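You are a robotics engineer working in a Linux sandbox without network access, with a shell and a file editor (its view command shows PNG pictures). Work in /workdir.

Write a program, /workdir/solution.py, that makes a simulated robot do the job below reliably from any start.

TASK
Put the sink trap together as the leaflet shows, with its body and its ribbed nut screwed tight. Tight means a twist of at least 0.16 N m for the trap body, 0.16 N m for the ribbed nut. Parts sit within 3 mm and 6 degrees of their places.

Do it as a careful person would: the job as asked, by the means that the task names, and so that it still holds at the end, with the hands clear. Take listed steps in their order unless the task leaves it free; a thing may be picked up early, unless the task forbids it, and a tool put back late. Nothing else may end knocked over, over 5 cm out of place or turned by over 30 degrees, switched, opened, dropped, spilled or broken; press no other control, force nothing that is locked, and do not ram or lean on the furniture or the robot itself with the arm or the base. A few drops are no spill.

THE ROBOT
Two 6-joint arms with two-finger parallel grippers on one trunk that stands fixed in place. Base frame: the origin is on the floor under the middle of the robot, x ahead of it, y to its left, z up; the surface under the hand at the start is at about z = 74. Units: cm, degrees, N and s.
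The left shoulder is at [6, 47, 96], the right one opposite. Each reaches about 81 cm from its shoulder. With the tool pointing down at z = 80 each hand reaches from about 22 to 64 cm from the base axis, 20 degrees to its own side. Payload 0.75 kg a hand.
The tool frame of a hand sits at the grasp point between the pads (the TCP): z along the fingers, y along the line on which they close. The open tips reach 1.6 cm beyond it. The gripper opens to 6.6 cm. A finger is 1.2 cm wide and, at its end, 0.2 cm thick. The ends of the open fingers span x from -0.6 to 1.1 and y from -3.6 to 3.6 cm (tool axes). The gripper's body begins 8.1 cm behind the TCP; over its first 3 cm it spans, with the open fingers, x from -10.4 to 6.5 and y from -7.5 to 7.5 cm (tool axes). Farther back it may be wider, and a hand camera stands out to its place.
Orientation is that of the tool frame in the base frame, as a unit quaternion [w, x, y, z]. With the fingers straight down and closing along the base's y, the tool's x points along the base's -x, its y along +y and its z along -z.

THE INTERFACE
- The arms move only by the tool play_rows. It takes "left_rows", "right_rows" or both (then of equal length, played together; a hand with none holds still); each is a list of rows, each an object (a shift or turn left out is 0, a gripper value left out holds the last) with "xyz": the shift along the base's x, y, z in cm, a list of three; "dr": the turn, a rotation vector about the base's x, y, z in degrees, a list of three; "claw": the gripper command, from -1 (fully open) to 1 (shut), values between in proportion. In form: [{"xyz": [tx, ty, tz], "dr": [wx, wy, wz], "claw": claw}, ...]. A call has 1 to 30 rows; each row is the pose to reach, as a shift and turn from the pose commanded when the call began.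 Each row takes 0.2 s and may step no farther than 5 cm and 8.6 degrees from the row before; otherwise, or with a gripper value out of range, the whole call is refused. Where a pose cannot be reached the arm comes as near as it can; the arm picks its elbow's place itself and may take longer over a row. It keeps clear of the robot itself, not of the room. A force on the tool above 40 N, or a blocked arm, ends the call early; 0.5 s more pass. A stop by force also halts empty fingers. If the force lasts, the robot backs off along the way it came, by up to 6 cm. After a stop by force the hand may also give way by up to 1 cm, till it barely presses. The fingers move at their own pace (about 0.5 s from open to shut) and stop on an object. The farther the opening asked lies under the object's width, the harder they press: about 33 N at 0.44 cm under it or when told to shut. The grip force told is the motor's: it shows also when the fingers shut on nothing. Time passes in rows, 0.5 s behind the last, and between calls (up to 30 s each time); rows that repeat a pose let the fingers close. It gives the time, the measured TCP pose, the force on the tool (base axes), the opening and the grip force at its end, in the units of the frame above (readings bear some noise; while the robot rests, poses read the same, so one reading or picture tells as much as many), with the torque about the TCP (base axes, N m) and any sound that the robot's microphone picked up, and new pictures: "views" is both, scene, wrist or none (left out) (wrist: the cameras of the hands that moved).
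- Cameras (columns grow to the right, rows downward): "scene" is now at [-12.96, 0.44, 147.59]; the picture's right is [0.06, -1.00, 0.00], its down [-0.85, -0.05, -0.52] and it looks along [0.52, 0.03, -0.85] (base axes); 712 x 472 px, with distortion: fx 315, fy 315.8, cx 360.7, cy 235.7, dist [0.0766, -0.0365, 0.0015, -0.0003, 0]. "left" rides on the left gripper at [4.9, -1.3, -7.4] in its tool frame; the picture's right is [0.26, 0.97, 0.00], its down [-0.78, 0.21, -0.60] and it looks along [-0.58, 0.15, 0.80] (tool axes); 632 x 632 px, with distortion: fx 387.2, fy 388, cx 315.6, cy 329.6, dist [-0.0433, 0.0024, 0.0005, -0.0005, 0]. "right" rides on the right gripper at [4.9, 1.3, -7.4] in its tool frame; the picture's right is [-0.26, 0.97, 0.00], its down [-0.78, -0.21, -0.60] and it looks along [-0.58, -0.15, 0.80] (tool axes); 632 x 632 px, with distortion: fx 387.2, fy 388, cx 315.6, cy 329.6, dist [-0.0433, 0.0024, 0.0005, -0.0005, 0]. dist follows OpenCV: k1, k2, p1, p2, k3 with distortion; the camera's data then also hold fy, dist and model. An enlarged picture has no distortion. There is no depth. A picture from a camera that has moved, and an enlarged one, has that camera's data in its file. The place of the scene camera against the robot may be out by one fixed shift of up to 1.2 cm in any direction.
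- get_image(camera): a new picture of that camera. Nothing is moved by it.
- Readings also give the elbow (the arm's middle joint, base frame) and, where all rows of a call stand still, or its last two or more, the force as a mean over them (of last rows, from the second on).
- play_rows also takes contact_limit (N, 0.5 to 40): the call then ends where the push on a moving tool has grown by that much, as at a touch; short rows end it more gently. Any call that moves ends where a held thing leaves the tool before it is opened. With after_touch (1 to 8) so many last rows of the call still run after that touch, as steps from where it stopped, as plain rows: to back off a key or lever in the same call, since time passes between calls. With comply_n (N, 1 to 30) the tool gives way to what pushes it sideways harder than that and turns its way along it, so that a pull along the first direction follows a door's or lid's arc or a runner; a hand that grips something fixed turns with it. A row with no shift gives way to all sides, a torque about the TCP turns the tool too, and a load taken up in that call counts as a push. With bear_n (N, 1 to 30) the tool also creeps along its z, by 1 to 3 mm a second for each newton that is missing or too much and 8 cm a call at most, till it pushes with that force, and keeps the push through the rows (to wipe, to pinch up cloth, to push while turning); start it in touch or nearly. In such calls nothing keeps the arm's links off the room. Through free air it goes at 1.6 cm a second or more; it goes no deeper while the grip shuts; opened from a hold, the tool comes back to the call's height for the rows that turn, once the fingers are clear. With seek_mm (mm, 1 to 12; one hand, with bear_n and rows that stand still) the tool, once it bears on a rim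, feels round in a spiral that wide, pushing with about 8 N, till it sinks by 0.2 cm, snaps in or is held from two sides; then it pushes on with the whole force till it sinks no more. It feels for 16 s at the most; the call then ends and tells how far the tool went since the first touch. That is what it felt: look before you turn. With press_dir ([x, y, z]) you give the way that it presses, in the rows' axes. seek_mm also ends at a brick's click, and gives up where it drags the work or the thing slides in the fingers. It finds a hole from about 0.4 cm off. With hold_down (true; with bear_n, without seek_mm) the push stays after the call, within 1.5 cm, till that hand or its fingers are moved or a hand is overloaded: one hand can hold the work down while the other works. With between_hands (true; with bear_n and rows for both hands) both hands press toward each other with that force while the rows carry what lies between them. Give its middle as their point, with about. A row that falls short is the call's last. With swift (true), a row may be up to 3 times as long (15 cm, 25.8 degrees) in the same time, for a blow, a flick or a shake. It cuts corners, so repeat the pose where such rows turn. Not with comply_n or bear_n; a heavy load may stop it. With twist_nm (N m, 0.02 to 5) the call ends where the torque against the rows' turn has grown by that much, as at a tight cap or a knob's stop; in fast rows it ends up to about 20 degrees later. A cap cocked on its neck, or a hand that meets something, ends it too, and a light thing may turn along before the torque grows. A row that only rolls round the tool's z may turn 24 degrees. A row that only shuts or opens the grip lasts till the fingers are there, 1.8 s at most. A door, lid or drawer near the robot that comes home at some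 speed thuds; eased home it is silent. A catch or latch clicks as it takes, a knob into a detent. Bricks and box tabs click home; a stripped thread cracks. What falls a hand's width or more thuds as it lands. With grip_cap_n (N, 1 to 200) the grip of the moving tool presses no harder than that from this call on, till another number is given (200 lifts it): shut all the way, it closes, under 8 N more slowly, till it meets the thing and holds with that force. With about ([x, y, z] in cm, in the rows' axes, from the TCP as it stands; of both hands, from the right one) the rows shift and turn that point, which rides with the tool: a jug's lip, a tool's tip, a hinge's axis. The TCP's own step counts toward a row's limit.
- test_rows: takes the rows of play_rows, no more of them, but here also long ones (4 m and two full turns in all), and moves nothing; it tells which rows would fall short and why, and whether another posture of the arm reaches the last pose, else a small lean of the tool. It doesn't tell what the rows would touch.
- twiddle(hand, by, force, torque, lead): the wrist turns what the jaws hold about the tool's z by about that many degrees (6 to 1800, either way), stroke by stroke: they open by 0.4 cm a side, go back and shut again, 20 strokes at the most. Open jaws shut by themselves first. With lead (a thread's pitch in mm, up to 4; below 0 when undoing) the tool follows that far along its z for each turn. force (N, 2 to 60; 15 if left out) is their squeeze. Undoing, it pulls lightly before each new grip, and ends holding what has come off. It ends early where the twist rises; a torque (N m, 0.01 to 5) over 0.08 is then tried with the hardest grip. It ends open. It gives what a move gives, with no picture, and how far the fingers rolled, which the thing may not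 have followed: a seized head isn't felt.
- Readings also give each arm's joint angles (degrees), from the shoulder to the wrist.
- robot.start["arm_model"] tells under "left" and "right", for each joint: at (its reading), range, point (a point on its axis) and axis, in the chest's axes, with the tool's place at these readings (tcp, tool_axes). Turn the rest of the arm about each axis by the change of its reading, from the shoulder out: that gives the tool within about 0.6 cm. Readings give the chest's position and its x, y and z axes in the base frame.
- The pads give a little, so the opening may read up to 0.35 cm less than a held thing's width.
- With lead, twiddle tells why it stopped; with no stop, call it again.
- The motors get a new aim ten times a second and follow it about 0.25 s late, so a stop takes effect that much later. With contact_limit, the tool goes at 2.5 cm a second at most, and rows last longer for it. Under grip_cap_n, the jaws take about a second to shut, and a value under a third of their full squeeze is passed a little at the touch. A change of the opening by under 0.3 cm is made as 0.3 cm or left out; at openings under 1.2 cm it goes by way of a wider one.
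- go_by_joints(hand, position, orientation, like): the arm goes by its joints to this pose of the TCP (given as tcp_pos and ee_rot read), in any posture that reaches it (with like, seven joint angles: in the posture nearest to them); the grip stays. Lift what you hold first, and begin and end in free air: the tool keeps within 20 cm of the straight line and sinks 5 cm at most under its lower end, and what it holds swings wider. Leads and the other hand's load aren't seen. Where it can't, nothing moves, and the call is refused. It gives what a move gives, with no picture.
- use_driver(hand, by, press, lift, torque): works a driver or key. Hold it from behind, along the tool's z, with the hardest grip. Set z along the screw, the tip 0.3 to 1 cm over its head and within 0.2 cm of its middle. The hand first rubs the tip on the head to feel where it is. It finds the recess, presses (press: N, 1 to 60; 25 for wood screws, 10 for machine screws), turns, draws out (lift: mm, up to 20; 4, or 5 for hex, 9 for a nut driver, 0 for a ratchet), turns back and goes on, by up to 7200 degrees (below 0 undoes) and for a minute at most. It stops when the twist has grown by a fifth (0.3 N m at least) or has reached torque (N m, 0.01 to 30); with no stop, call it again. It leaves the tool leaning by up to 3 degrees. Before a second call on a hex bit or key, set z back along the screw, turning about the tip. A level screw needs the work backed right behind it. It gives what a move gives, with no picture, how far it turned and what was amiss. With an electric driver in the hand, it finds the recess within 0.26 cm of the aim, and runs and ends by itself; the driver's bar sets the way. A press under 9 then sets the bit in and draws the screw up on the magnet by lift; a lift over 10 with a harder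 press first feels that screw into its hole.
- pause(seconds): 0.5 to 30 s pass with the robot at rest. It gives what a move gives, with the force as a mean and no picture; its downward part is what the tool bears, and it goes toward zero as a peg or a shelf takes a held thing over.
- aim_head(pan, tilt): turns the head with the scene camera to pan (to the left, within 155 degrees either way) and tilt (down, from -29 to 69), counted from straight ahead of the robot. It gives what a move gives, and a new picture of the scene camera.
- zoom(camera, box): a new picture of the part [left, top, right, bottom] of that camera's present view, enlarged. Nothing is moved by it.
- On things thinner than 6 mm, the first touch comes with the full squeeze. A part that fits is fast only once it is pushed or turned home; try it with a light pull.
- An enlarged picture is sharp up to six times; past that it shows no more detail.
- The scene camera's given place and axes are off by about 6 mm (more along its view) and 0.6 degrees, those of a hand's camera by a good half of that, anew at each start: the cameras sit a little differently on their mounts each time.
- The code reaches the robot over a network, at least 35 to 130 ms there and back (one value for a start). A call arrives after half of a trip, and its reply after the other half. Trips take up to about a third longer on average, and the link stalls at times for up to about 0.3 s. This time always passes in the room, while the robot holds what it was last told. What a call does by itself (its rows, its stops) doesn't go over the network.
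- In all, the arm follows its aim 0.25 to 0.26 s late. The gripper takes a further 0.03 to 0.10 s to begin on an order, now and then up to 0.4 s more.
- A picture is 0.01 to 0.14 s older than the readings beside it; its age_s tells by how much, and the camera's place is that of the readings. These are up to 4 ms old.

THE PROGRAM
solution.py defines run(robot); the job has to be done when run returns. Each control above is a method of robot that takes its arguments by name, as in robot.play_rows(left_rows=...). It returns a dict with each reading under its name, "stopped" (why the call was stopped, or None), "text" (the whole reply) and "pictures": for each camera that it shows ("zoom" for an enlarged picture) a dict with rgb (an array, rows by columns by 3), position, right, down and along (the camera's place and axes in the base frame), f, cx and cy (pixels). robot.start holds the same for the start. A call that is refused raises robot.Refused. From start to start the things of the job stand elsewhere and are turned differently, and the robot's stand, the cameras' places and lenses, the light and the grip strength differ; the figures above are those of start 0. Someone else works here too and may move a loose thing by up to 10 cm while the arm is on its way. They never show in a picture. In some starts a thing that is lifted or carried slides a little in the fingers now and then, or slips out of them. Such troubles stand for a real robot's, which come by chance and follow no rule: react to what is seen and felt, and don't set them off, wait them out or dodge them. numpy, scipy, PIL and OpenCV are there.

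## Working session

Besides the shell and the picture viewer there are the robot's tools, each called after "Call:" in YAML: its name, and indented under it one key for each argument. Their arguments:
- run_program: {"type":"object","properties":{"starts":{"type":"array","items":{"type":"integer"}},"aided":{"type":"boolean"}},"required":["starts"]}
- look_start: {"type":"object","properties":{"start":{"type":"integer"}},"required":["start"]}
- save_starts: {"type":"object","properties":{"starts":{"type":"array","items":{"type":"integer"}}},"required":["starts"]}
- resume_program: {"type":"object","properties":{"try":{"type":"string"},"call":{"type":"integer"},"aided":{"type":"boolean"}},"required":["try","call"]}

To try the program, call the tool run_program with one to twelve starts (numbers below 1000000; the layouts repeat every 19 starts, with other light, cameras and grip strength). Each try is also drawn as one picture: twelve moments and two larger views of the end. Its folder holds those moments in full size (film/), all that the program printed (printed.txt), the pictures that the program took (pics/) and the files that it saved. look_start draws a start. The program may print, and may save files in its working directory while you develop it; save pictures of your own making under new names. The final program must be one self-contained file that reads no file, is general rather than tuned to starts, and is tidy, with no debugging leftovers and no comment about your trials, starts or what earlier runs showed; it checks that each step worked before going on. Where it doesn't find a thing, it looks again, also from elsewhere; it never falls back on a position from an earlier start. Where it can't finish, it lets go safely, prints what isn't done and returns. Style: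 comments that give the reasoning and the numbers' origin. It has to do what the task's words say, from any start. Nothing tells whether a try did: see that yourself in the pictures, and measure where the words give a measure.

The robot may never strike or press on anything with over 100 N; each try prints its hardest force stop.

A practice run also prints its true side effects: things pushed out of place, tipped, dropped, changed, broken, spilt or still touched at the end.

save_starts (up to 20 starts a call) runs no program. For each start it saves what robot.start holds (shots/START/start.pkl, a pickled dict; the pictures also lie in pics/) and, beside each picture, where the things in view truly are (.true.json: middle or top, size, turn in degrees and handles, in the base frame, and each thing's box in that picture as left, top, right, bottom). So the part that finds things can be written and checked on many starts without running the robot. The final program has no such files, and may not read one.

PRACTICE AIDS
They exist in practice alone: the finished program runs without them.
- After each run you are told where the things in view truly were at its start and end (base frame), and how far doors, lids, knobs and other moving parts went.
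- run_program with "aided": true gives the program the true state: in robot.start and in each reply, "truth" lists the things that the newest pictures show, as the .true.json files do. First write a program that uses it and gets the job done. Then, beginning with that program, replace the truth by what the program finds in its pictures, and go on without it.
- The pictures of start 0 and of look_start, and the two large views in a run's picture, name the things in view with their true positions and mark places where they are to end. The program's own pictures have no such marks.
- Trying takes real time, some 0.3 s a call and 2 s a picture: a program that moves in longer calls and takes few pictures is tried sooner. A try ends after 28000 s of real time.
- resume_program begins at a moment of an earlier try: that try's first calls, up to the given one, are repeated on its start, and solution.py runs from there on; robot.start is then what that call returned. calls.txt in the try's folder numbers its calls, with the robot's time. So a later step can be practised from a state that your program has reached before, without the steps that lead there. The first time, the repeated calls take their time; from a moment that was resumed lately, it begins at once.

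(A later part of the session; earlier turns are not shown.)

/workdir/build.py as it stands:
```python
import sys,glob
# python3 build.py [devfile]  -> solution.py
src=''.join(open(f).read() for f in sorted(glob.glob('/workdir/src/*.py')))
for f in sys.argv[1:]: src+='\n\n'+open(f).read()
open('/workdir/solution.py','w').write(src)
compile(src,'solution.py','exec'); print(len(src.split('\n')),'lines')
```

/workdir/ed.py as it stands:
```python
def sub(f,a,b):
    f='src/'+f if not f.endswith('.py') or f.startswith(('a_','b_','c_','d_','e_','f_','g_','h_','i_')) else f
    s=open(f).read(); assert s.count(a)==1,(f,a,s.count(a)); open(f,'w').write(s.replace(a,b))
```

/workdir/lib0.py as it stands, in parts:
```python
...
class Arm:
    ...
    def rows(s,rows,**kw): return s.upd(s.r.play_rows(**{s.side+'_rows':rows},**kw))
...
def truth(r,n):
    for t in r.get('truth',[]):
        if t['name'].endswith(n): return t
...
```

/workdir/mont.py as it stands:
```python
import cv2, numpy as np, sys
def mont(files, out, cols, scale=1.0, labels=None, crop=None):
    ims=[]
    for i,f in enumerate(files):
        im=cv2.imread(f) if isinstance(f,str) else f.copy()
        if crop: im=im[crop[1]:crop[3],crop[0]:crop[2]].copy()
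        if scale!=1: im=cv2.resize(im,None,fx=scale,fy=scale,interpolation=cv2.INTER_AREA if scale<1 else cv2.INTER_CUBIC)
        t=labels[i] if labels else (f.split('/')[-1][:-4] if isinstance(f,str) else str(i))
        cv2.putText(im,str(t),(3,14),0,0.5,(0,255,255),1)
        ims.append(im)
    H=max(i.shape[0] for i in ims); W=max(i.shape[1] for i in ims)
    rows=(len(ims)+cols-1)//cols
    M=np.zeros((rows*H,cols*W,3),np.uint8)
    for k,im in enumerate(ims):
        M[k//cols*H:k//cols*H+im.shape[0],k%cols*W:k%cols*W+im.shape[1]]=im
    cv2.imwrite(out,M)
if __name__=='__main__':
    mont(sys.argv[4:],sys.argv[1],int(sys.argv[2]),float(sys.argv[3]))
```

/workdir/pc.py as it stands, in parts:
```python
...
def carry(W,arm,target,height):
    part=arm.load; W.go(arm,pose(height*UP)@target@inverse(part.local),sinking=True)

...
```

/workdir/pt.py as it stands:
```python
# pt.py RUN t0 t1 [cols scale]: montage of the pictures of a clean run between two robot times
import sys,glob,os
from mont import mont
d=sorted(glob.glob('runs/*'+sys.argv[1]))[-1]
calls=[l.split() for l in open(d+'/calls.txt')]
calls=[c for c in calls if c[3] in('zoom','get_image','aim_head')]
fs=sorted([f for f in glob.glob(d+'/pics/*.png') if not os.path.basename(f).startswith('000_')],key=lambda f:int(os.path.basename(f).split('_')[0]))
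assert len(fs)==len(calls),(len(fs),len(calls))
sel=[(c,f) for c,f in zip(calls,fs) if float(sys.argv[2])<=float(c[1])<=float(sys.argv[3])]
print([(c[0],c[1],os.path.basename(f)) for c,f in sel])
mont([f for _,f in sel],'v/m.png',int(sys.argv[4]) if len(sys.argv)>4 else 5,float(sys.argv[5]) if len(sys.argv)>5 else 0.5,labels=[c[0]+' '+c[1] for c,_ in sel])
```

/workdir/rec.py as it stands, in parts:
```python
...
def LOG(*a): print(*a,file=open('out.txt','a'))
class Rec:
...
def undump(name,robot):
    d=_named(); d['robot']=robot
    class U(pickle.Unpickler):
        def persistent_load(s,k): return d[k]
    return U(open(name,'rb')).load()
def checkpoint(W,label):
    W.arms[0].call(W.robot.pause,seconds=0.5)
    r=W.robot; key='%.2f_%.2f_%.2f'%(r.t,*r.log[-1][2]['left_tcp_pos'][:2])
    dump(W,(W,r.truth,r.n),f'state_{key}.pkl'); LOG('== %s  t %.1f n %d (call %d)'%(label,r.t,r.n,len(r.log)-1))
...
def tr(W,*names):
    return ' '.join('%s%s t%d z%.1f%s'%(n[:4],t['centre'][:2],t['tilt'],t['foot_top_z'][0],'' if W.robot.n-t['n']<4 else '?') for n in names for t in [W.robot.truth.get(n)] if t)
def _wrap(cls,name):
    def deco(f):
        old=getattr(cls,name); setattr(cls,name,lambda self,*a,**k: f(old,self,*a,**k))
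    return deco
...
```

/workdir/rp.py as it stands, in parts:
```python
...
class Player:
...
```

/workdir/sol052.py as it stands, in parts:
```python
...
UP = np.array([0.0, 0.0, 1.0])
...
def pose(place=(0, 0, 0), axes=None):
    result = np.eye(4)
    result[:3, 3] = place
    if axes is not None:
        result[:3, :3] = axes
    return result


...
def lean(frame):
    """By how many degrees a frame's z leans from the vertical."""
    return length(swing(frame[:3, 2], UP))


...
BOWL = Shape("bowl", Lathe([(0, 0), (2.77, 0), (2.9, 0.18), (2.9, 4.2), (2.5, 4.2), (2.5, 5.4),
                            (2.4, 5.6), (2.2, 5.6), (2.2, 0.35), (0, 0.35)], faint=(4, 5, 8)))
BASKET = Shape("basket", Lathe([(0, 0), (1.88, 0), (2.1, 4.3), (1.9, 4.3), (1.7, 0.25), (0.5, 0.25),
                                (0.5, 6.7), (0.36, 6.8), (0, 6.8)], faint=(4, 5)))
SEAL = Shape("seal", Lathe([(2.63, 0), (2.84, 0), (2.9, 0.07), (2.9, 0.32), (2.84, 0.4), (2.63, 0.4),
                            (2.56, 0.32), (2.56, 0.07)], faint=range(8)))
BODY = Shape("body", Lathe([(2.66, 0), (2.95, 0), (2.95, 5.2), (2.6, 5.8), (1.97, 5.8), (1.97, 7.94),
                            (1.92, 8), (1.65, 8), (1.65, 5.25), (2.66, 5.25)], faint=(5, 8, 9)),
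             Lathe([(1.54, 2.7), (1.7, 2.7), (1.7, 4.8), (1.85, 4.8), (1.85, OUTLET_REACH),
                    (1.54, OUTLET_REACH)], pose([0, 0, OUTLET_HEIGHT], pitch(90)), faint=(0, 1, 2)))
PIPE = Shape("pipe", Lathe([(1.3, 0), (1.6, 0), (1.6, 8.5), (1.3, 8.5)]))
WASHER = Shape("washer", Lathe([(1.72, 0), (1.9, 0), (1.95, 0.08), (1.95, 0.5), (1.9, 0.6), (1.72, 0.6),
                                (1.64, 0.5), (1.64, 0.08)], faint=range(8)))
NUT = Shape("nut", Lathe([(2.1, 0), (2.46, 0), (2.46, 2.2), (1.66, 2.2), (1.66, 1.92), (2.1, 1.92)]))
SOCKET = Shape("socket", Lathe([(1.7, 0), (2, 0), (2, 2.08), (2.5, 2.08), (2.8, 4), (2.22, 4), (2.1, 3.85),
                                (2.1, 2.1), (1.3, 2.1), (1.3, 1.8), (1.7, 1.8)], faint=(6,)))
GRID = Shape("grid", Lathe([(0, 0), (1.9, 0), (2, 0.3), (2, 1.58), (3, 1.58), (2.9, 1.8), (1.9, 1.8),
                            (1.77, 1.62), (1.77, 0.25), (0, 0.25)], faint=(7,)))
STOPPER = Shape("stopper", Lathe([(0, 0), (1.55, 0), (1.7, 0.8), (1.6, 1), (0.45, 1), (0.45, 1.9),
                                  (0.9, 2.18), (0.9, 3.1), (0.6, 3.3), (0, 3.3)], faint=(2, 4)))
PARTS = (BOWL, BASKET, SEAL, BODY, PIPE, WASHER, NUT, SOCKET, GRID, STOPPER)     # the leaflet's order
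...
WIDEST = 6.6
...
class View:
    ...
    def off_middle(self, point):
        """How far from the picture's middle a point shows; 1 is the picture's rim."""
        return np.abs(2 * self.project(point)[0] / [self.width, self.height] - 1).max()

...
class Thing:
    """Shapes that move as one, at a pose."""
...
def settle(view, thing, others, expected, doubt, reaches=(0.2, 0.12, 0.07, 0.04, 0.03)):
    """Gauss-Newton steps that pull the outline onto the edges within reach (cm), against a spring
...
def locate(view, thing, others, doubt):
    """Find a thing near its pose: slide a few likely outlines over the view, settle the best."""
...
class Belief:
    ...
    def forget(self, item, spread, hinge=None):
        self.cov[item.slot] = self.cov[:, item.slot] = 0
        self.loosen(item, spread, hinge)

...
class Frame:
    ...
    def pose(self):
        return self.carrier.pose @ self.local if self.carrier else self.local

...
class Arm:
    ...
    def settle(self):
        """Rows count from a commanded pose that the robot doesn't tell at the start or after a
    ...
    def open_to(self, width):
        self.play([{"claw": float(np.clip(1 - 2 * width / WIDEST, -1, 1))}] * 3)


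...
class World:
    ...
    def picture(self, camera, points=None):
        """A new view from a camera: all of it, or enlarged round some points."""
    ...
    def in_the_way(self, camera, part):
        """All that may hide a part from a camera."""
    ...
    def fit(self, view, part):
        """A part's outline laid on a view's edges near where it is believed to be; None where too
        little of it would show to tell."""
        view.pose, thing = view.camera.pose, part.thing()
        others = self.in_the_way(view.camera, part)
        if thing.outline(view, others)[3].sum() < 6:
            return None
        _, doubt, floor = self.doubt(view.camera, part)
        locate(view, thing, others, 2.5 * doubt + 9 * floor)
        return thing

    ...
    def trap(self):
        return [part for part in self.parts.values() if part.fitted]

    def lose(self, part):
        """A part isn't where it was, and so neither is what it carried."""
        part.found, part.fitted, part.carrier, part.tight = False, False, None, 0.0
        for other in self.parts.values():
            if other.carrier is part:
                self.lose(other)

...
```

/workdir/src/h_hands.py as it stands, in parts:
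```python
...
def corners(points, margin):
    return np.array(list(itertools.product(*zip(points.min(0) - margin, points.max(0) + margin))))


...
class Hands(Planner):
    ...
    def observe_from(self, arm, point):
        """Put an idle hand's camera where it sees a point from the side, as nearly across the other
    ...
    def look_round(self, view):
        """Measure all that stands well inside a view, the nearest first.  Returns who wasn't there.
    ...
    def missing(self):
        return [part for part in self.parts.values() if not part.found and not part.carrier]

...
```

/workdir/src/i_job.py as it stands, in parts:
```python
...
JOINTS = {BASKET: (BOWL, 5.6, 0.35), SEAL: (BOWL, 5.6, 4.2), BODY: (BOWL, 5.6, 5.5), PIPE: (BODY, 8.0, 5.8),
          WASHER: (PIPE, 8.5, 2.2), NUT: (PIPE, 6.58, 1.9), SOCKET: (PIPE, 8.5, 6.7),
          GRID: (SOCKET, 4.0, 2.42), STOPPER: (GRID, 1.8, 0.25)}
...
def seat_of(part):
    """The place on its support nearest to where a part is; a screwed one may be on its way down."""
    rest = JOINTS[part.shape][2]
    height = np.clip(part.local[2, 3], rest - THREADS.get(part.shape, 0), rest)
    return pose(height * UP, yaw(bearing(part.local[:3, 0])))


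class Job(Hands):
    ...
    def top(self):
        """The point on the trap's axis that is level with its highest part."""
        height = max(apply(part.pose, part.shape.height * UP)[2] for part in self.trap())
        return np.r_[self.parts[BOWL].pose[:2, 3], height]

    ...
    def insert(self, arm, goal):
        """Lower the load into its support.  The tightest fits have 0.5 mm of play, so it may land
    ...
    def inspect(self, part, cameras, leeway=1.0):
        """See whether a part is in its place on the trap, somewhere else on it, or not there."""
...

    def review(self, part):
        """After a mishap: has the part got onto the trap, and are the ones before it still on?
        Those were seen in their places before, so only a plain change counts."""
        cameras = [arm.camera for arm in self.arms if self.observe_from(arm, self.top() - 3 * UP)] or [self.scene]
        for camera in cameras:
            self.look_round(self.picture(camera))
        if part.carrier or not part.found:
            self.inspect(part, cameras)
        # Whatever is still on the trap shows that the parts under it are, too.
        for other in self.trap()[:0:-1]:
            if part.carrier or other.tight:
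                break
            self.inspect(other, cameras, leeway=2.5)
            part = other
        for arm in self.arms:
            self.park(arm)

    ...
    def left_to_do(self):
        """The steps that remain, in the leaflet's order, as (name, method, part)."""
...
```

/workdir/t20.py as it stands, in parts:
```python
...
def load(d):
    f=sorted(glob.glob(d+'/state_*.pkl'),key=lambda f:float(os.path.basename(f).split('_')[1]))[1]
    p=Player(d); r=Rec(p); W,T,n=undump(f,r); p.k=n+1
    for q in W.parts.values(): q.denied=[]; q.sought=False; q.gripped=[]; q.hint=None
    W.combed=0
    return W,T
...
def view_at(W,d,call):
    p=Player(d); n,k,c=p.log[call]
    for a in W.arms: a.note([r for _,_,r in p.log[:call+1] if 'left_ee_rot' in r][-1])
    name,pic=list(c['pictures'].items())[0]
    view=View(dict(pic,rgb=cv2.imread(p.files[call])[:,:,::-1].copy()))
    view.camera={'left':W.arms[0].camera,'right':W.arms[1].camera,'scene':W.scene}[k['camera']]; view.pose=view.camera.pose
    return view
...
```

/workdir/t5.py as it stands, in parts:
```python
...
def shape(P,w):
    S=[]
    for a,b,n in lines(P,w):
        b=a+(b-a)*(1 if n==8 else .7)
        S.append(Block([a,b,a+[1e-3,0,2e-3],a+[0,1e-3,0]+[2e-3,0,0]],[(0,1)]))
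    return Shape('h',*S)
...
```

View /workdir/v/m.png

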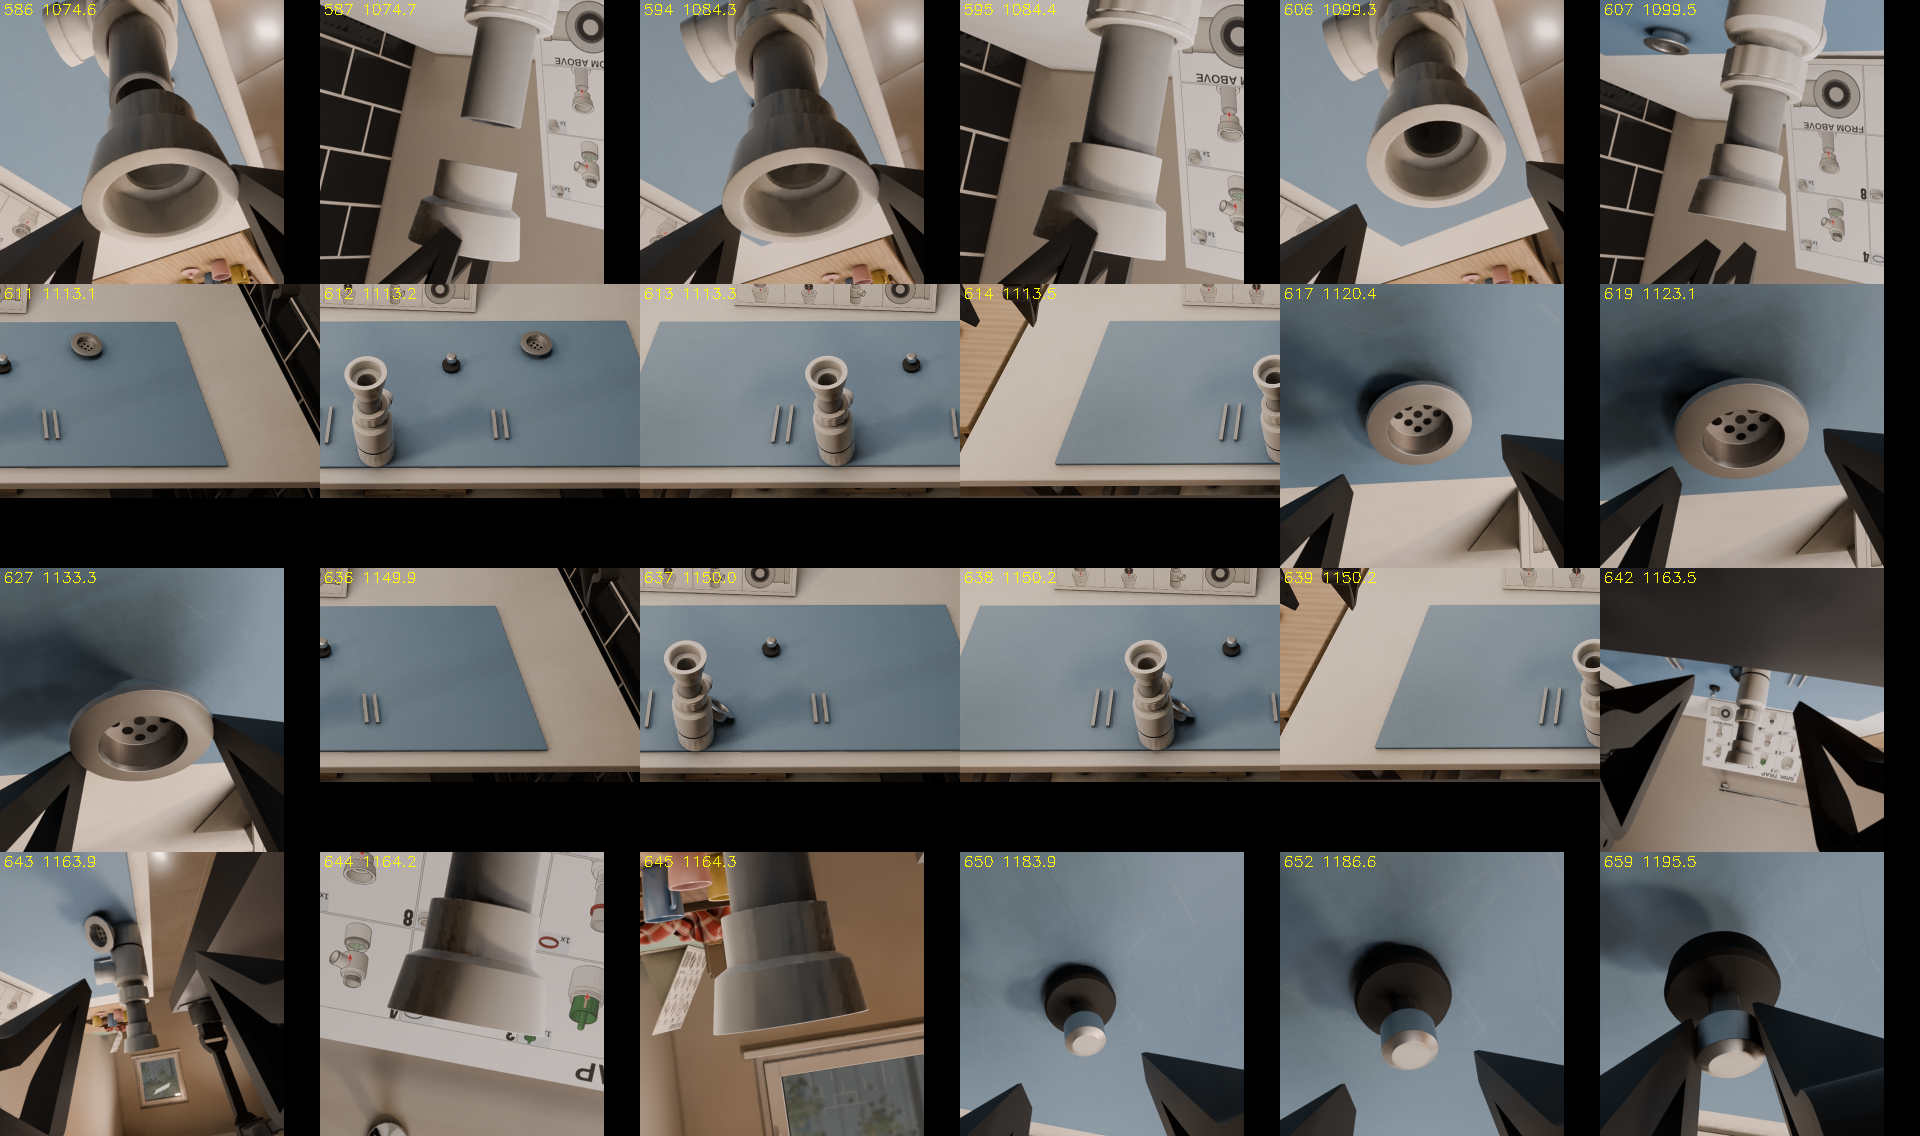

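```bash
cd /workdir && cat x2.py x3.py x4.py; grep -H "TROUBLE" runs/04[6-9]*/out.txt runs/050*/out.txt | grep -i "left the tool\|slipped" | cut -c1-170; ls -d runs/04[6-9]* runs/050* | wc -l
```

```text
TROUBLED=True
_ltd=Job.left_to_do
Job.left_to_do=lambda self:[s for s in _ltd(self) if s[2].shape in (BOWL,BASKET,SEAL)]
TRIES=4
_ltd=Job.left_to_do
Job.left_to_do=lambda self:[s for s in _ltd(self) if s[2].shape in (BOWL,BASKET,SEAL)]
TRIES=4
_hp=Job.hook_pose; _cnt=[0]
def _hook_pose(self,arm,goal):
    _cnt[0]+=1; HOOKS[SEAL]=(2.5,0.65 if _cnt[0]<=2 else 0.35,0.15,0.03)
    return _hp(self,arm,goal)
Job.hook_pose=_hook_pose
@_wrap(Job,'aim')
def _(old,self,arm,**k):
    old(self,arm,**k)
    if arm.load.shape is SEAL: LOG('    tips %.2f'%(apply(inverse(self.support(arm.load).pose)@arm.pose,skin(fingers_at(arm.width),np.eye(4)))[:,2].min()-5.6))
runs/046_start5/out.txt:  TROUBLE 55 the right arm was stopped (stopped in row 5 (right hand): the held thing left the tool; the commanded pose is now the measured one)
runs/049_start49/out.txt:  TROUBLE 434 the right arm was stopped (stopped in row 3 (right hand): the held thing left the tool; the commanded pose is now the measured one)
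runs/049_start64/out.txt:  TROUBLE 294 the left arm was stopped (stopped in row 14 (left hand): the held thing left the tool; the commanded pose is now the measured one)
runs/050_start68/out.txt:  TROUBLE 294 the left arm was stopped (stopped in row 8 (left hand): the held thing left the tool; the commanded pose is now the measured one)
runs/050_start68/out.txt:  TROUBLE 519 the right arm was stopped (stopped in row 3 (right hand): the held thing left the tool; the commanded pose is now the measured one)
54
```

```bash
cd /workdir && python3 pt.py 053_start115 300 480 7 0.42
```

```text
[('202', '312.4', '230_zoom.png'), ('203', '312.5', '231_zoom.png'), ('208', '330.5', '237_zoom.png'), ('209', '330.6', '238_zoom.png'), ('210', '330.6', '239_zoom.png'), ('211', '330.7', '240_zoom.png'), ('214', '340.5', '244_zoom.png'), ('216', '343.2', '246_zoom.png'), ('226', '355.9', '256_zoom.png'), ('231', '374.7', '262_zoom.png'), ('232', '374.8', '263_zoom.png'), ('238', '382.8', '270_zoom.png'), ('239', '382.9', '271_zoom.png'), ('248', '395.0', '280_zoom.png'), ('249', '395.1', '281_zoom.png'), ('259', '420.1', '292_zoom.png'), ('260', '420.2', '293_zoom.png'), ('261', '420.3', '294_zoom.png'), ('262', '420.4', '295_zoom.png'), ('266', '434.4', '300_left.png'), ('267', '434.7', '301_right.png'), ('268', '435.1', '302_zoom.png'), ('269', '435.2', '303_zoom.png'), ('275', '460.6', '310_zoom.png'), ('277', '463.1', '312_zoom.png'), ('285', '473.5', '320_zoom.png')]
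```

View /workdir/v/m.png

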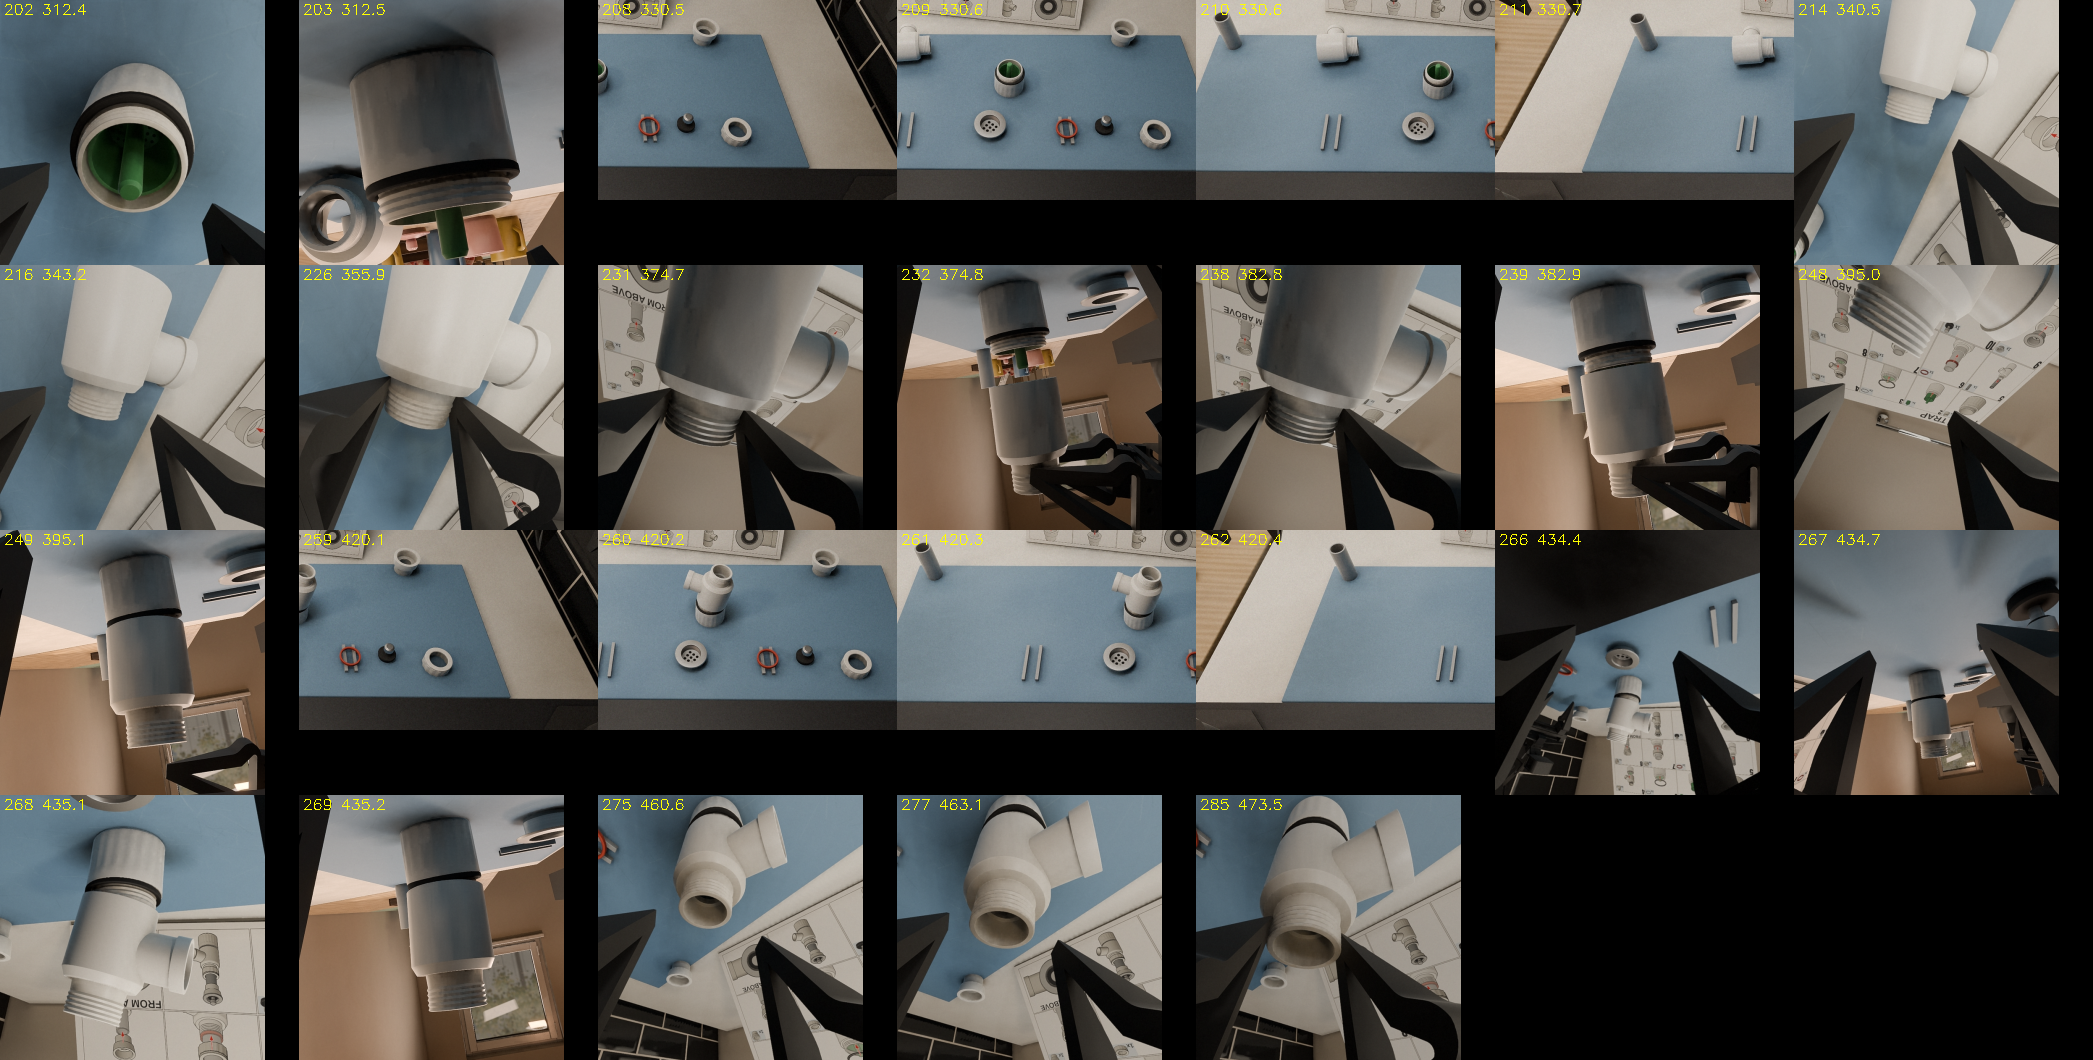

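```bash
cd /workdir && cat rp.py t17.py t23.py dev.py; ls runs/050_start68 | head -30
```

```text
# full replay of a recorded run
import pickle,glob,json,sys,os,cv2
def loadpic(f):
    d=json.load(open(f[:-4]+'.json')); d['rgb']=cv2.imread(f)[:,:,::-1].copy(); return d
class End(BaseException): pass
class Player:
    class Refused(Exception): pass
    cache={}
    def __init__(s,d,k=1):
        if d not in s.cache:
            log=pickle.load(open(d+'/log.pkl','rb'))
            fs=sorted(glob.glob(d+'/pics/*.png'),key=lambda f:int(os.path.basename(f).split('_')[0]))
            calls=[i for i,(n,_,c) in enumerate(log) if i and c['pictures']]
            s.cache[d]=log,dict(zip(calls,fs[-len(calls):]))
        s.log,s.files=s.cache[d]; s.k=k; s.d=d; s.start=dict(s.log[0][2]); s.last=10**9
        if k==1: s.start['pictures']={c:dict(p,rgb=loadpic(f'{d}/pics/000_{c}.png')['rgb']) for c,p in s.start['pictures'].items()}
    def __getattr__(s,name):
        def call(**kw):
            if s.k>=min(len(s.log),s.last): raise End()
            n,k,c=s.log[s.k]
            if n!=name: print('diverged',s.k,n,name); raise End()
            c=dict(c); c['pictures']={a:dict(p,rgb=cv2.imread(s.files[s.k])[:,:,::-1].copy()) for a,p in c['pictures'].items()}
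            s.k+=1; return c
        return call
if __name__=='__main__':
    d=os.path.abspath(sorted(glob.glob('runs/*'+sys.argv[1]))[-1])
    exec(''.join(open(f).read() for f in sorted(glob.glob('/workdir/src/*.py')))+open('rec.py').read())
    os.makedirs(d+'/re',exist_ok=True); os.chdir(d+'/re')
    p=Player(d); p.last=int(sys.argv[2]) if len(sys.argv)>2 else 10**9
    Rec.save=lambda s:None
    try: run(p)
    except End: print('end',p.k)
from t16 import *
for name,W,part,cams,T in [c for p in sys.argv[2:] for c in cases(sys.argv[1]+'/insp*%s.pkl'%p)]:
    t0=time.time(); W.inspect(part,cams); t=T[part.shape.name]; sp=T[W.support(part).shape.name]; m=apply(part.local,part.shape.middle)
    print(name,'true',np.subtract(t['centre'],[*sp['centre'][:2],sp['foot_top_z'][0]]),'t%d'%t['tilt'],part.found,part.fitted,'stuck' if W.stuck(part) and not part.fitted else '',W.support(part).pose[:3,:3]@m,'%.0f'%lean(part.local),'%.1fs'%(time.time()-t0))
# full search regression on recorded surveys
from t20 import *
from multiprocessing import Pool
def truepose(t):
    c=np.array(t['centre'])
    if not t['name'].endswith('body') or t['tilt']<45: return pose([c[0],c[1],t['foot_top_z'][0]])
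    A=yaw(t['yaw'])@turn([90,0,0])@yaw(-11)
    return pose(c-A@[1.43,0,4],A)
def one(d):
    try: W,T=load(d); views=W.tiles()
    except BaseException as e: return d+' skip %r'%e
    T=dict(T,**W.robot.truth); t0=time.time()
    for p in W.parts.values(): p.found=False
    cand=W.candidates; allf=[]
    def spy(v,p,m):
        f=list(cand(v,p,m)); allf.extend(f); return f
    W.candidates=spy; W.search(views,W.missing()); first=[(p.shape.name,p.hint) for p in W.missing()]; W.search(views,W.missing()); out=[]
    e=np.median([p.pose[:3,3]-truepose(T[s.name])[:3,3] for s,p in W.parts.items()],0)
    for s,p in W.parts.items():
        TT=truepose(T[s.name])
        good=lambda P: length((P[:3,3]-TT[:3,3]-e)[:2])<1.5 and (P[:3,2]@TT[:3,2]>.9) and (s is not BODY or P[:3,0]@TT[:3,0]>.9)
        tr=max([f[0] for f in allf if f[1] is p and good(f[2].pose)]+[0])
        out.append('%s%s %.0f'%('' if p.found and good(p.pose) else '**',s.name[:3],100*tr)+('' if not p.found or good(p.pose) else '(WRONG %s %.0f)'%(p.pose[:3,3]-TT[:3,3]-e,lean(p.pose))))
    return '%s %.0fs scale %.1f %s %s'%(d[-11:],time.time()-t0,min(min(views,key=lambda v:v.off_middle(q)).scale(q) for q in W.places(8,2)),' '.join(out),first)
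with Pool(2) as p:
    for l in p.imap(one,sorted(sum([glob.glob('runs/'+a) for a in sys.argv[1:]],[]))): print(l,flush=True)
import pickle,glob,json,sys,time
for f in ['a_geom','b_shapes','c_vision']: exec(open(f'/workdir/src/{f}.py').read())
np.set_printoptions(precision=2,suppress=True,linewidth=200)
from mont import mont
def draw(view,things,others=(),im=None,rot=False):
    im=view.rgb[:,:,::-1].copy() if im is None else im
    for t in things:
        _,px,n,w=t.outline(view,list(things)+list(others))
        if not len(px): continue
        m=nearest_edges(view,px,n,0.02*view.scale(t.middle)+0.7)[1]
        for p,k in zip(px,m): cv2.circle(im,(int(p[0]*16),int(p[1]*16)),20,(0,255,0) if k>.4 else (0,0,255),-1,cv2.LINE_AA,4)
    return im
def loadpic(f):
    d=json.load(open(f[:-4]+'.json')); d['rgb']=cv2.imread(f)[:,:,::-1].copy(); return d
calls.txt
film
film.png
insp_0115_basket.pkl
insp_0156_seal.pkl
insp_0178_seal.pkl
insp_0219_seal.pkl
insp_0241_seal.pkl
insp_0266_seal.pkl
insp_0312_seal.pkl
insp_0353_body.pkl
insp_0369_body.pkl
insp_0386_body.pkl
insp_0406_body.pkl
insp_0426_body.pkl
insp_0450_body.pkl
insp_0497_pipe.pkl
insp_0535_pipe.pkl
insp_0575_washer.pkl
insp_0623_nut.pkl
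insp_0637_nut.pkl
insp_0655_nut.pkl
insp_0674_nut.pkl
insp_0694_nut.pkl
insp_0717_nut.pkl
insp_0761_socket.pkl
insp_0803_grid.pkl
insp_0848_stopper.pkl
log.pkl
m0158_right_bowl.jpg
```

```bash
cd /workdir && cat t20.py t16.py | head -70; ls runs/050_start68/state_* | head -30
```

```text
# search test on the survey of a recorded run (state after prepare): t20.py RUN [part]
import sys,glob,os,time
from rp import Player,End
exec(''.join(open(f).read() for f in sorted(glob.glob('/workdir/src/*.py')))+open('rec.py').read())
LOG=lambda *a:None
def load(d):
    f=sorted(glob.glob(d+'/state_*.pkl'),key=lambda f:float(os.path.basename(f).split('_')[1]))[1]
    p=Player(d); r=Rec(p); W,T,n=undump(f,r); p.k=n+1
    for q in W.parts.values(): q.denied=[]; q.sought=False; q.gripped=[]; q.hint=None
    W.combed=0
    return W,T
def draw(view,things,name,crop=None):
    im=cv2.cvtColor(view.rgb,cv2.COLOR_RGB2BGR)
    for t,c in things:
        for u,v in t.outline(view,(),4)[1]: cv2.circle(im,(int(u*8),int(v*8)),4,c,-1,16,3)
    cv2.imwrite(name,im)
def view_at(W,d,call):
    p=Player(d); n,k,c=p.log[call]
    for a in W.arms: a.note([r for _,_,r in p.log[:call+1] if 'left_ee_rot' in r][-1])
    name,pic=list(c['pictures'].items())[0]
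    view=View(dict(pic,rgb=cv2.imread(p.files[call])[:,:,::-1].copy()))
    view.camera={'left':W.arms[0].camera,'right':W.arms[1].camera,'scene':W.scene}[k['camera']]; view.pose=view.camera.pose
    return view
def panel(view,t,size=400,half=None):
    _,px,n,w=t.outline(view,(),4); m=nearest_edges(view,px,n,0.02*view.scale(t.middle)+.7)[1]
    half=half or int(view.scale(t.middle)*t.shape.size*1.3)
    u,v=view.project(t.middle)[0].astype(int); k=size/2/half
    M=np.array([[k,0,size/2-k*u],[0,k,size/2-k*v]])
    im=cv2.warpAffine(cv2.cvtColor(view.rgb,cv2.COLOR_RGB2BGR),M,(size,size),flags=cv2.INTER_CUBIC); raw=im.copy()
    for p,q in zip(px,m): cv2.circle(im,tuple((M@[*p,1]).astype(int)),1,(0,int(255*q),int(255*(1-q))),-1)
    e=view.edges(1); s=cv2.warpAffine((saturate(np.sqrt(e[...,0]+e[...,2]))*255).astype(np.uint8),M,(size,size))
    return np.hstack([raw,im,cv2.cvtColor(s,cv2.COLOR_GRAY2BGR)])
if __name__=='__main__':
  for d in sorted(glob.glob('runs/*'+sys.argv[1])):
    W,T=load(d); views=W.tiles(); name=(sys.argv[2:] or ['body'])[0]
    part=[p for s,p in W.parts.items() if s.name==name][0]; part.found=False
    [v.blank([skin(o.members,o.pose) for o in W.parts.values() if o.found]) for v in views]
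    t0=time.time(); fits=sorted(W.candidates(views,part,2.0),key=lambda f:-f[0])
    print(d,T[name]['centre'],T[name]['tilt'],'%.1fs'%(time.time()-t0))
    for m,_,t,v in fits[:8]: print('   %.2f match %.2f least %.2f seen %.0f'%(m,t.match,t.least_match,t.seen),t.middle,'lean %.0f bear %.0f outlet z %.2f'%(lean(t.pose),bearing(t.pose[:3,2]),t.pose[2,0]),'tint',v.tint(t.face(v))-v.tint(W.places(2,-1)))
import glob,sys,os,time
from rp import *
exec(''.join(open(f).read() for f in sorted(glob.glob('/workdir/src/*.py')))+open('rec.py').read())
LOG=lambda *a:None
dump=lambda *a:None
os.chdir('/tmp')
def cases(pat):
    for f in sorted(glob.glob('/workdir/runs/'+pat)):
        d=f.split('/insp')[0].replace('/re','')
        r=Rec.__new__(Rec); r.log=[]; r.truth={}; r.n=0; r.t=0
        W,part,cams,k=undump(f,r); r.r=Player(d,k); r.Refused=Player.Refused
        for _,_,c in r.r.log[max(0,k-200):k+len(cams)]:
            for t in c.get('truth') or []: r.truth[t['name'].split()[-1]]=t
        yield d[-10:]+f[f.rindex('/')+5:-4],W,part,cams,r.truth
def shares(self,views,ring):
    support=self.support(ring); out=[]
    expected = np.subtract(TINTS[ring.shape], TINTS[support.shape])
    core = apply(ring.pose, [WALLS[ring.shape] * heading(angle) + ring.shape.middle for angle in range(0, 360, 8)])
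    for view in views:
        others=self.in_the_way(view.camera, ring)
        shown=core[others[0].visible(view,core,others[1:])]
        behind = support.thing().face(view, self.in_the_way(view.camera, support))
        if len(shown)>3 and len(behind)>3:
            t=view.tints(shown)-view.tint(behind)
            out.append('%.2f/%d %s'%(np.mean(tint_misfit(t, expected) < tint_misfit(t, 0)),len(shown),np.percentile(t[:,0 if ring.shape is SEAL else 1],[10,50,90]).round(1)))
    return out
if __name__=='__main__':
  for name,W,part,cams,T in [c for p in ('seal','washer') for c in cases('046*/re/insp*%s.pkl'%p)]:
    support=W.support(part); _,entry,rest=JOINTS[part.shape]
    if part.carrier is not support: part.local, part.carrier = pose(rest * UP), support
runs/050_start68/state_1013.30_30.50_37.38.pkl
runs/050_start68/state_1111.20_5.73_-5.39.pkl
runs/050_start68/state_1192.00_10.30_3.72.pkl
runs/050_start68/state_138.40_25.72_-8.72.pkl
runs/050_start68/state_1387.40_25.43_9.85.pkl
runs/050_start68/state_1451.40_10.34_3.43.pkl
runs/050_start68/state_150.30_30.37_37.12.pkl
runs/050_start68/state_1516.20_24.61_-10.17.pkl
runs/050_start68/state_2.20_33.97_9.93.pkl
runs/050_start68/state_222.60_25.56_-8.81.pkl
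runs/050_start68/state_302.70_27.71_-8.12.pkl
runs/050_start68/state_423.30_25.05_-9.13.pkl
runs/050_start68/state_515.40_31.31_13.42.pkl
runs/050_start68/state_571.50_51.46_18.59.pkl
runs/050_start68/state_697.10_24.42_-8.18.pkl
runs/050_start68/state_904.00_30.83_9.87.pkl
runs/050_start68/state_92.60_30.49_37.09.pkl
runs/050_start68/state_974.60_24.77_-9.44.pkl
```

```bash
cd /workdir && cat > t30.py <<'EOF'
from t20 import *
from multiprocessing import Pool
def scores(self,view,part,local):
    support=self.support(part); out=[]
    others=[t for t in self.in_the_way(self.scene,support) if t.shape is not part.shape]
    _,doubt,floor=self.doubt(self.scene,support)
    for members in (support.members,support.members+[(part.shape,local)]):
        thing=Thing(members,support.pose); locate(view,thing,others,2.5*doubt+9*floor+np.diag([.04,.04,.01,0,0,0]))
        out.append((thing.match,thing.seen))
    return out
def one(d):
    res=[]
    for f in sorted(glob.glob(d+'/state_*.pkl'),key=lambda f:float(os.path.basename(f).split('_')[1]))[1:]:
        p=Player(d); r=Rec(p); W,T,n=undump(f,r)
        tr_=W.trap()
        if not tr_: continue
        for part in tr_[1:]:
            part.local=seat_of(part); W.belief.forget(part,[0.02,0.02,0.02,0.7,0.7,3],part.local[:3,3])
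        calls=[i for i in range(n+1,min(n+14,len(p.log))) if p.log[i][0]=='zoom' and p.log[i][1]['camera']=='scene'][:4]
        if len(calls)<4: continue
        views=[view_at(W,d,c) for c in calls]; view=min(views,key=lambda v:v.off_middle(W.top()))
        if len(tr_)>1:
            part=tr_[-1]; res.append((part.shape.name,1,scores(W,view,part,part.local)))
        nxt=[q for q in W.parts.values() if not q.fitted]
        if nxt and not nxt[0].carrier:
            part=nxt[0]; res.append((part.shape.name,0,scores(W,view,part,pose(JOINTS[part.shape][2]*UP))))
    return res
with Pool(2) as p: R=sum(p.map(one,sorted(glob.glob('runs/050*'))),[])
for s in PARTS[1:]:
    for there in (0,1):
        x=np.array([[(m-.4)*n for m,n in sc]+[sc[0][0],sc[1][0]] for nm,t,sc in R if nm==s.name and t==there])
        if len(x): print(s.name,there,np.sort(x[:,1]-x[:,0]).round(1),'dmatch',np.sort(x[:,3]-x[:,2]).round(2)[[0,-1]])
EOF
OMP_NUM_THREADS=1 python3 t30.py
```

```text
basket 0 [-9.1 -7.3 -7.2 -7.1 -6.8 -6.5 -6.  -5.9 -5.9 -5.7 -5.3 -4.9] dmatch [-0.24 -0.2 ]
basket 1 [1.5 2.7 3.1 3.6 4.  4.2 4.9 5.4 5.9 5.9 6.6 6.8 8.  8.3 8.6] dmatch [-0.09 -0.  ]
seal 0 [-0.8  0.5  1.2  1.3  1.4  1.8  2.3  3.3  3.3  4.   5.1  5.2] dmatch [-0.12 -0.02]
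seal 1 [ 7.7  8.5  9.6  9.6  9.7 10.4 10.4 10.4 10.5 10.7 10.8 10.8 10.9 11.2 11.3 11.3 11.6] dmatch [-0.02  0.05]
body 0 [-50.4 -49.6 -48.6 -48.5 -48.3 -48.  -46.3 -45.5 -45.  -44.7 -43.5 -42.7 -42.5 -40.7 -39.5 -37.3 -36.9] dmatch [-0.66 -0.51]
body 1 [35.6 36.  36.4 37.2 37.3 38.4 39.1 39.6 39.8 40.6 41.4 41.7 42.  42.2 42.3 42.4 42.5 42.8 42.8 42.9 43.  43.3 43.5 44.2] dmatch [0.34 0.45]
pipe 0 [-16.4 -16.3 -16.1 -16.  -16.  -15.8 -15.8 -15.8 -15.7 -15.7 -15.6 -15.5 -15.5 -15.4 -15.3 -15.2 -15.2 -15.1 -15.  -14.8 -14.5 -14.4 -14.4 -14. ] dmatch [-0.2  -0.15]
pipe 1 [13.2 14.3 15.3 15.9 17.3 17.3 17.5 17.7 18.2 18.2 19.  19.4 19.4] dmatch [0.11 0.18]
washer 0 [-2.2 -1.9 -1.4 -1.  -0.7  0.8  1.   1.1  1.8  2.   2.1  2.1  2.5] dmatch [-0.23 -0.09]
washer 1 [4.3 4.4 4.5 4.6 5.6 5.7 8.1 8.2 8.3 8.7 8.9 9.2 9.2] dmatch [-0.    0.06]
nut 0 [-9.3 -9.  -8.5 -8.4 -8.4 -8.2 -8.2 -7.9 -7.5 -7.4 -7.1 -6.6 -6.3] dmatch [-0.45 -0.3 ]
nut 1 [4.2 5.  5.  5.  5.4 5.4 5.5 5.6 5.6 5.7 5.7 5.9 5.9 6.1 6.1 6.2 6.2 6.2 6.4 6.4 6.4 6.5 6.9 7.  7.3 7.4] dmatch [-0.17  0.01]
socket 0 [-26.8 -26.7 -26.4 -26.4 -26.3 -26.1 -26.  -25.9 -25.7 -25.7 -25.7 -25.6 -25.4 -24.7 -24.7 -24.7 -24.4 -24.4 -23.8 -23.4 -22.4 -22.3 -20.8 -18.7 -18.  -17.5] dmatch [-0.7  -0.44]
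socket 1 [18.6 18.8 20.1 20.2 20.9 23.  23.1 23.3 23.5 24.9 25.1 25.8] dmatch [0.26 0.38]
grid 0 [-19.2 -18.8 -18.5 -18.2 -17.8 -17.7 -16.4 -16.2 -14.5 -13.5 -13.1 -13.1] dmatch [-0.33 -0.2 ]
grid 1 [14.4 15.3 16.3 18.1 18.1 20.2 21.  21.1 21.4 22.8 22.8 23.6] dmatch [0.26 0.38]
stopper 0 [-8.5 -8.2 -7.9 -7.9 -7.9 -7.7 -7.5 -7.4 -7.2 -6.9 -6.5 -5.5] dmatch [-0.27 -0.2 ]
```

```bash
cd /workdir && cat > /tmp/e.py <<'EOF'
import sys; sys.path.insert(0,'/workdir')
from ed import sub
sub('src/i_job.py','''    def review(self, part):
        """After a mishap: has the part got onto the trap, and are the ones before it still on?
        Those were seen in their places before, so only a plain change counts."""
        cameras = [arm.camera for arm in self.arms if self.observe_from(arm, self.top() - 3 * UP)] or [self.scene]
        for camera in cameras:
            self.look_round(self.picture(camera))
        if part.carrier or not part.found:
            self.inspect(part, cameras)
        # Whatever is still on the trap shows that the parts under it are, too.
        for other in self.trap()[:0:-1]:
            if part.carrier or other.tight:
                break
            self.inspect(other, cameras, leeway=2.5)
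            part = other
''','''    def bare(self, above, part):
        """From the side, a part may be no more than a line on its support's rim.  In a view from
        above, a support that is bare fits worse with the part than without, by 5 cm of edge or more."""
        support, merits = self.support(part), []
        others = [other.thing() for other in self.parts.values() if other.found and other not in (part, support)]
        above.pose, (_, doubt, floor) = self.scene.pose, self.doubt(self.scene, support)
        for riders in ([], [(part.shape, part.local)]):
            thing = Thing(support.members + riders, support.pose)
            locate(above, thing, others, 2.5 * doubt + 9 * floor + np.diag([0.04, 0.04, 0.01, 0, 0, 0]))
            merits.append((thing.match - 0.4) * thing.seen)
        return merits[0] > merits[1] + 2

    def review(self, part):
        """After a mishap: has the part got onto the trap, and are the ones before it still on?
        Those were seen in their places before, so only a plain change counts."""
        above = self.picture(self.scene, corners(self.top()[None], 7))
        cameras = [arm.camera for arm in self.arms if self.observe_from(arm, self.top() - 3 * UP)] or [self.scene]
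        for camera in cameras:
            self.look_round(self.picture(camera))
        doubtful = [(part, 1.0)] * bool(part.carrier or not part.found)
        doubtful += [(other, 2.5) for other in self.trap()[:0:-1] if other is not part]
        for other, leeway in itertools.takewhile(lambda entry: not entry[0].tight, doubtful):
            self.inspect(other, cameras, leeway)
            if other.found and not self.bare(above, other):
                break       # whatever is still on the trap shows that the parts under it are, too
            self.lose(other)
''')
EOF
python3 /tmp/e.py; cat > x5.py <<'EOF'
# dev only: recovery test. The hand lets go of its load in mid-carry.
_sub=[]; _count=collections.Counter(); _rng=[]; _due=[None]
TRIES=12; DROPS=3
GROUPS=[(BOWL,BASKET,SEAL,BODY),(PIPE,WASHER,NUT),(SOCKET,GRID,STOPPER)]
_ltd=Job.left_to_do
def _left(self):
    if not _sub:
        seed=int(abs(self.robot.start['left_tcp_pos'][0]*1000+self.robot.start['pictures']['scene']['f']*77777+self.robot.start['pictures']['left']['f']*7777))
        _rng.append(np.random.default_rng(seed)); _sub.extend(GROUPS[_rng[0].choice(3,p=[.4,.3,.3])]); LOG('group',[s.name for s in _sub])
    return [s for s in _ltd(self) if PARTS.index(s[2].shape)<=PARTS.index(_sub[-1]) and not (s[2].shape is _sub[-1] and s[0].startswith('screw'))]
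Job.left_to_do=_left
@_wrap(Hands,'go')
def _(old,self,arm,tool,**k):
    s=arm.load and arm.load.shape
    if s in _sub and _count[s]<(1 if s is BOWL else DROPS) and not arm.load.fitted: _count[s]+=1; _due[0]=arm
    old(self,arm,tool,**k)
@_wrap(Arm,'play')
def _(old,self,rows,**k):
    if _due[0] is not self: return old(self,rows,**k)
    _due[0]=None; n=int(_rng[0].integers(2,max(min(len(rows),20),3)))
    claw=float(np.clip(1-2*(self.width+1.2)/WIDEST,-1,1))
    old(self,rows[:n]+[dict(r,claw=claw) for r in rows[n:n+3]] if rows[n:] else rows+[dict(rows[-1],claw=claw)]*3)
    self.settle(); self.open_to(0.); self.stopped='let go'; LOG('  DROP',self.robot.n,self.load.shape.name,'row',n,'of',len(rows),self.load.pose[:3,3])
@_wrap(Hands,'survey')
def _(old,self):
    old(self)
    if _count:
        part=self.left_to_do()[0][2]; t=self.robot.truth.get(part.shape.name)
        LOG('  LIES',self.robot.n,part.shape.name,tr(self,part.shape.name),'trap',self.parts[BOWL].pose[:2,3],'believed',part.found and (part.thing().middle,round(lean(part.pose))),'missing',[p.shape.name for p in self.missing()])
@_wrap(Job,'bare')
def _(old,self,above,part):
    b=old(self,above,part); LOG('  bare',part.shape.name,b); return b
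EOF
python3 build.py rec.py x5.py
```

```text
2338 lines
```

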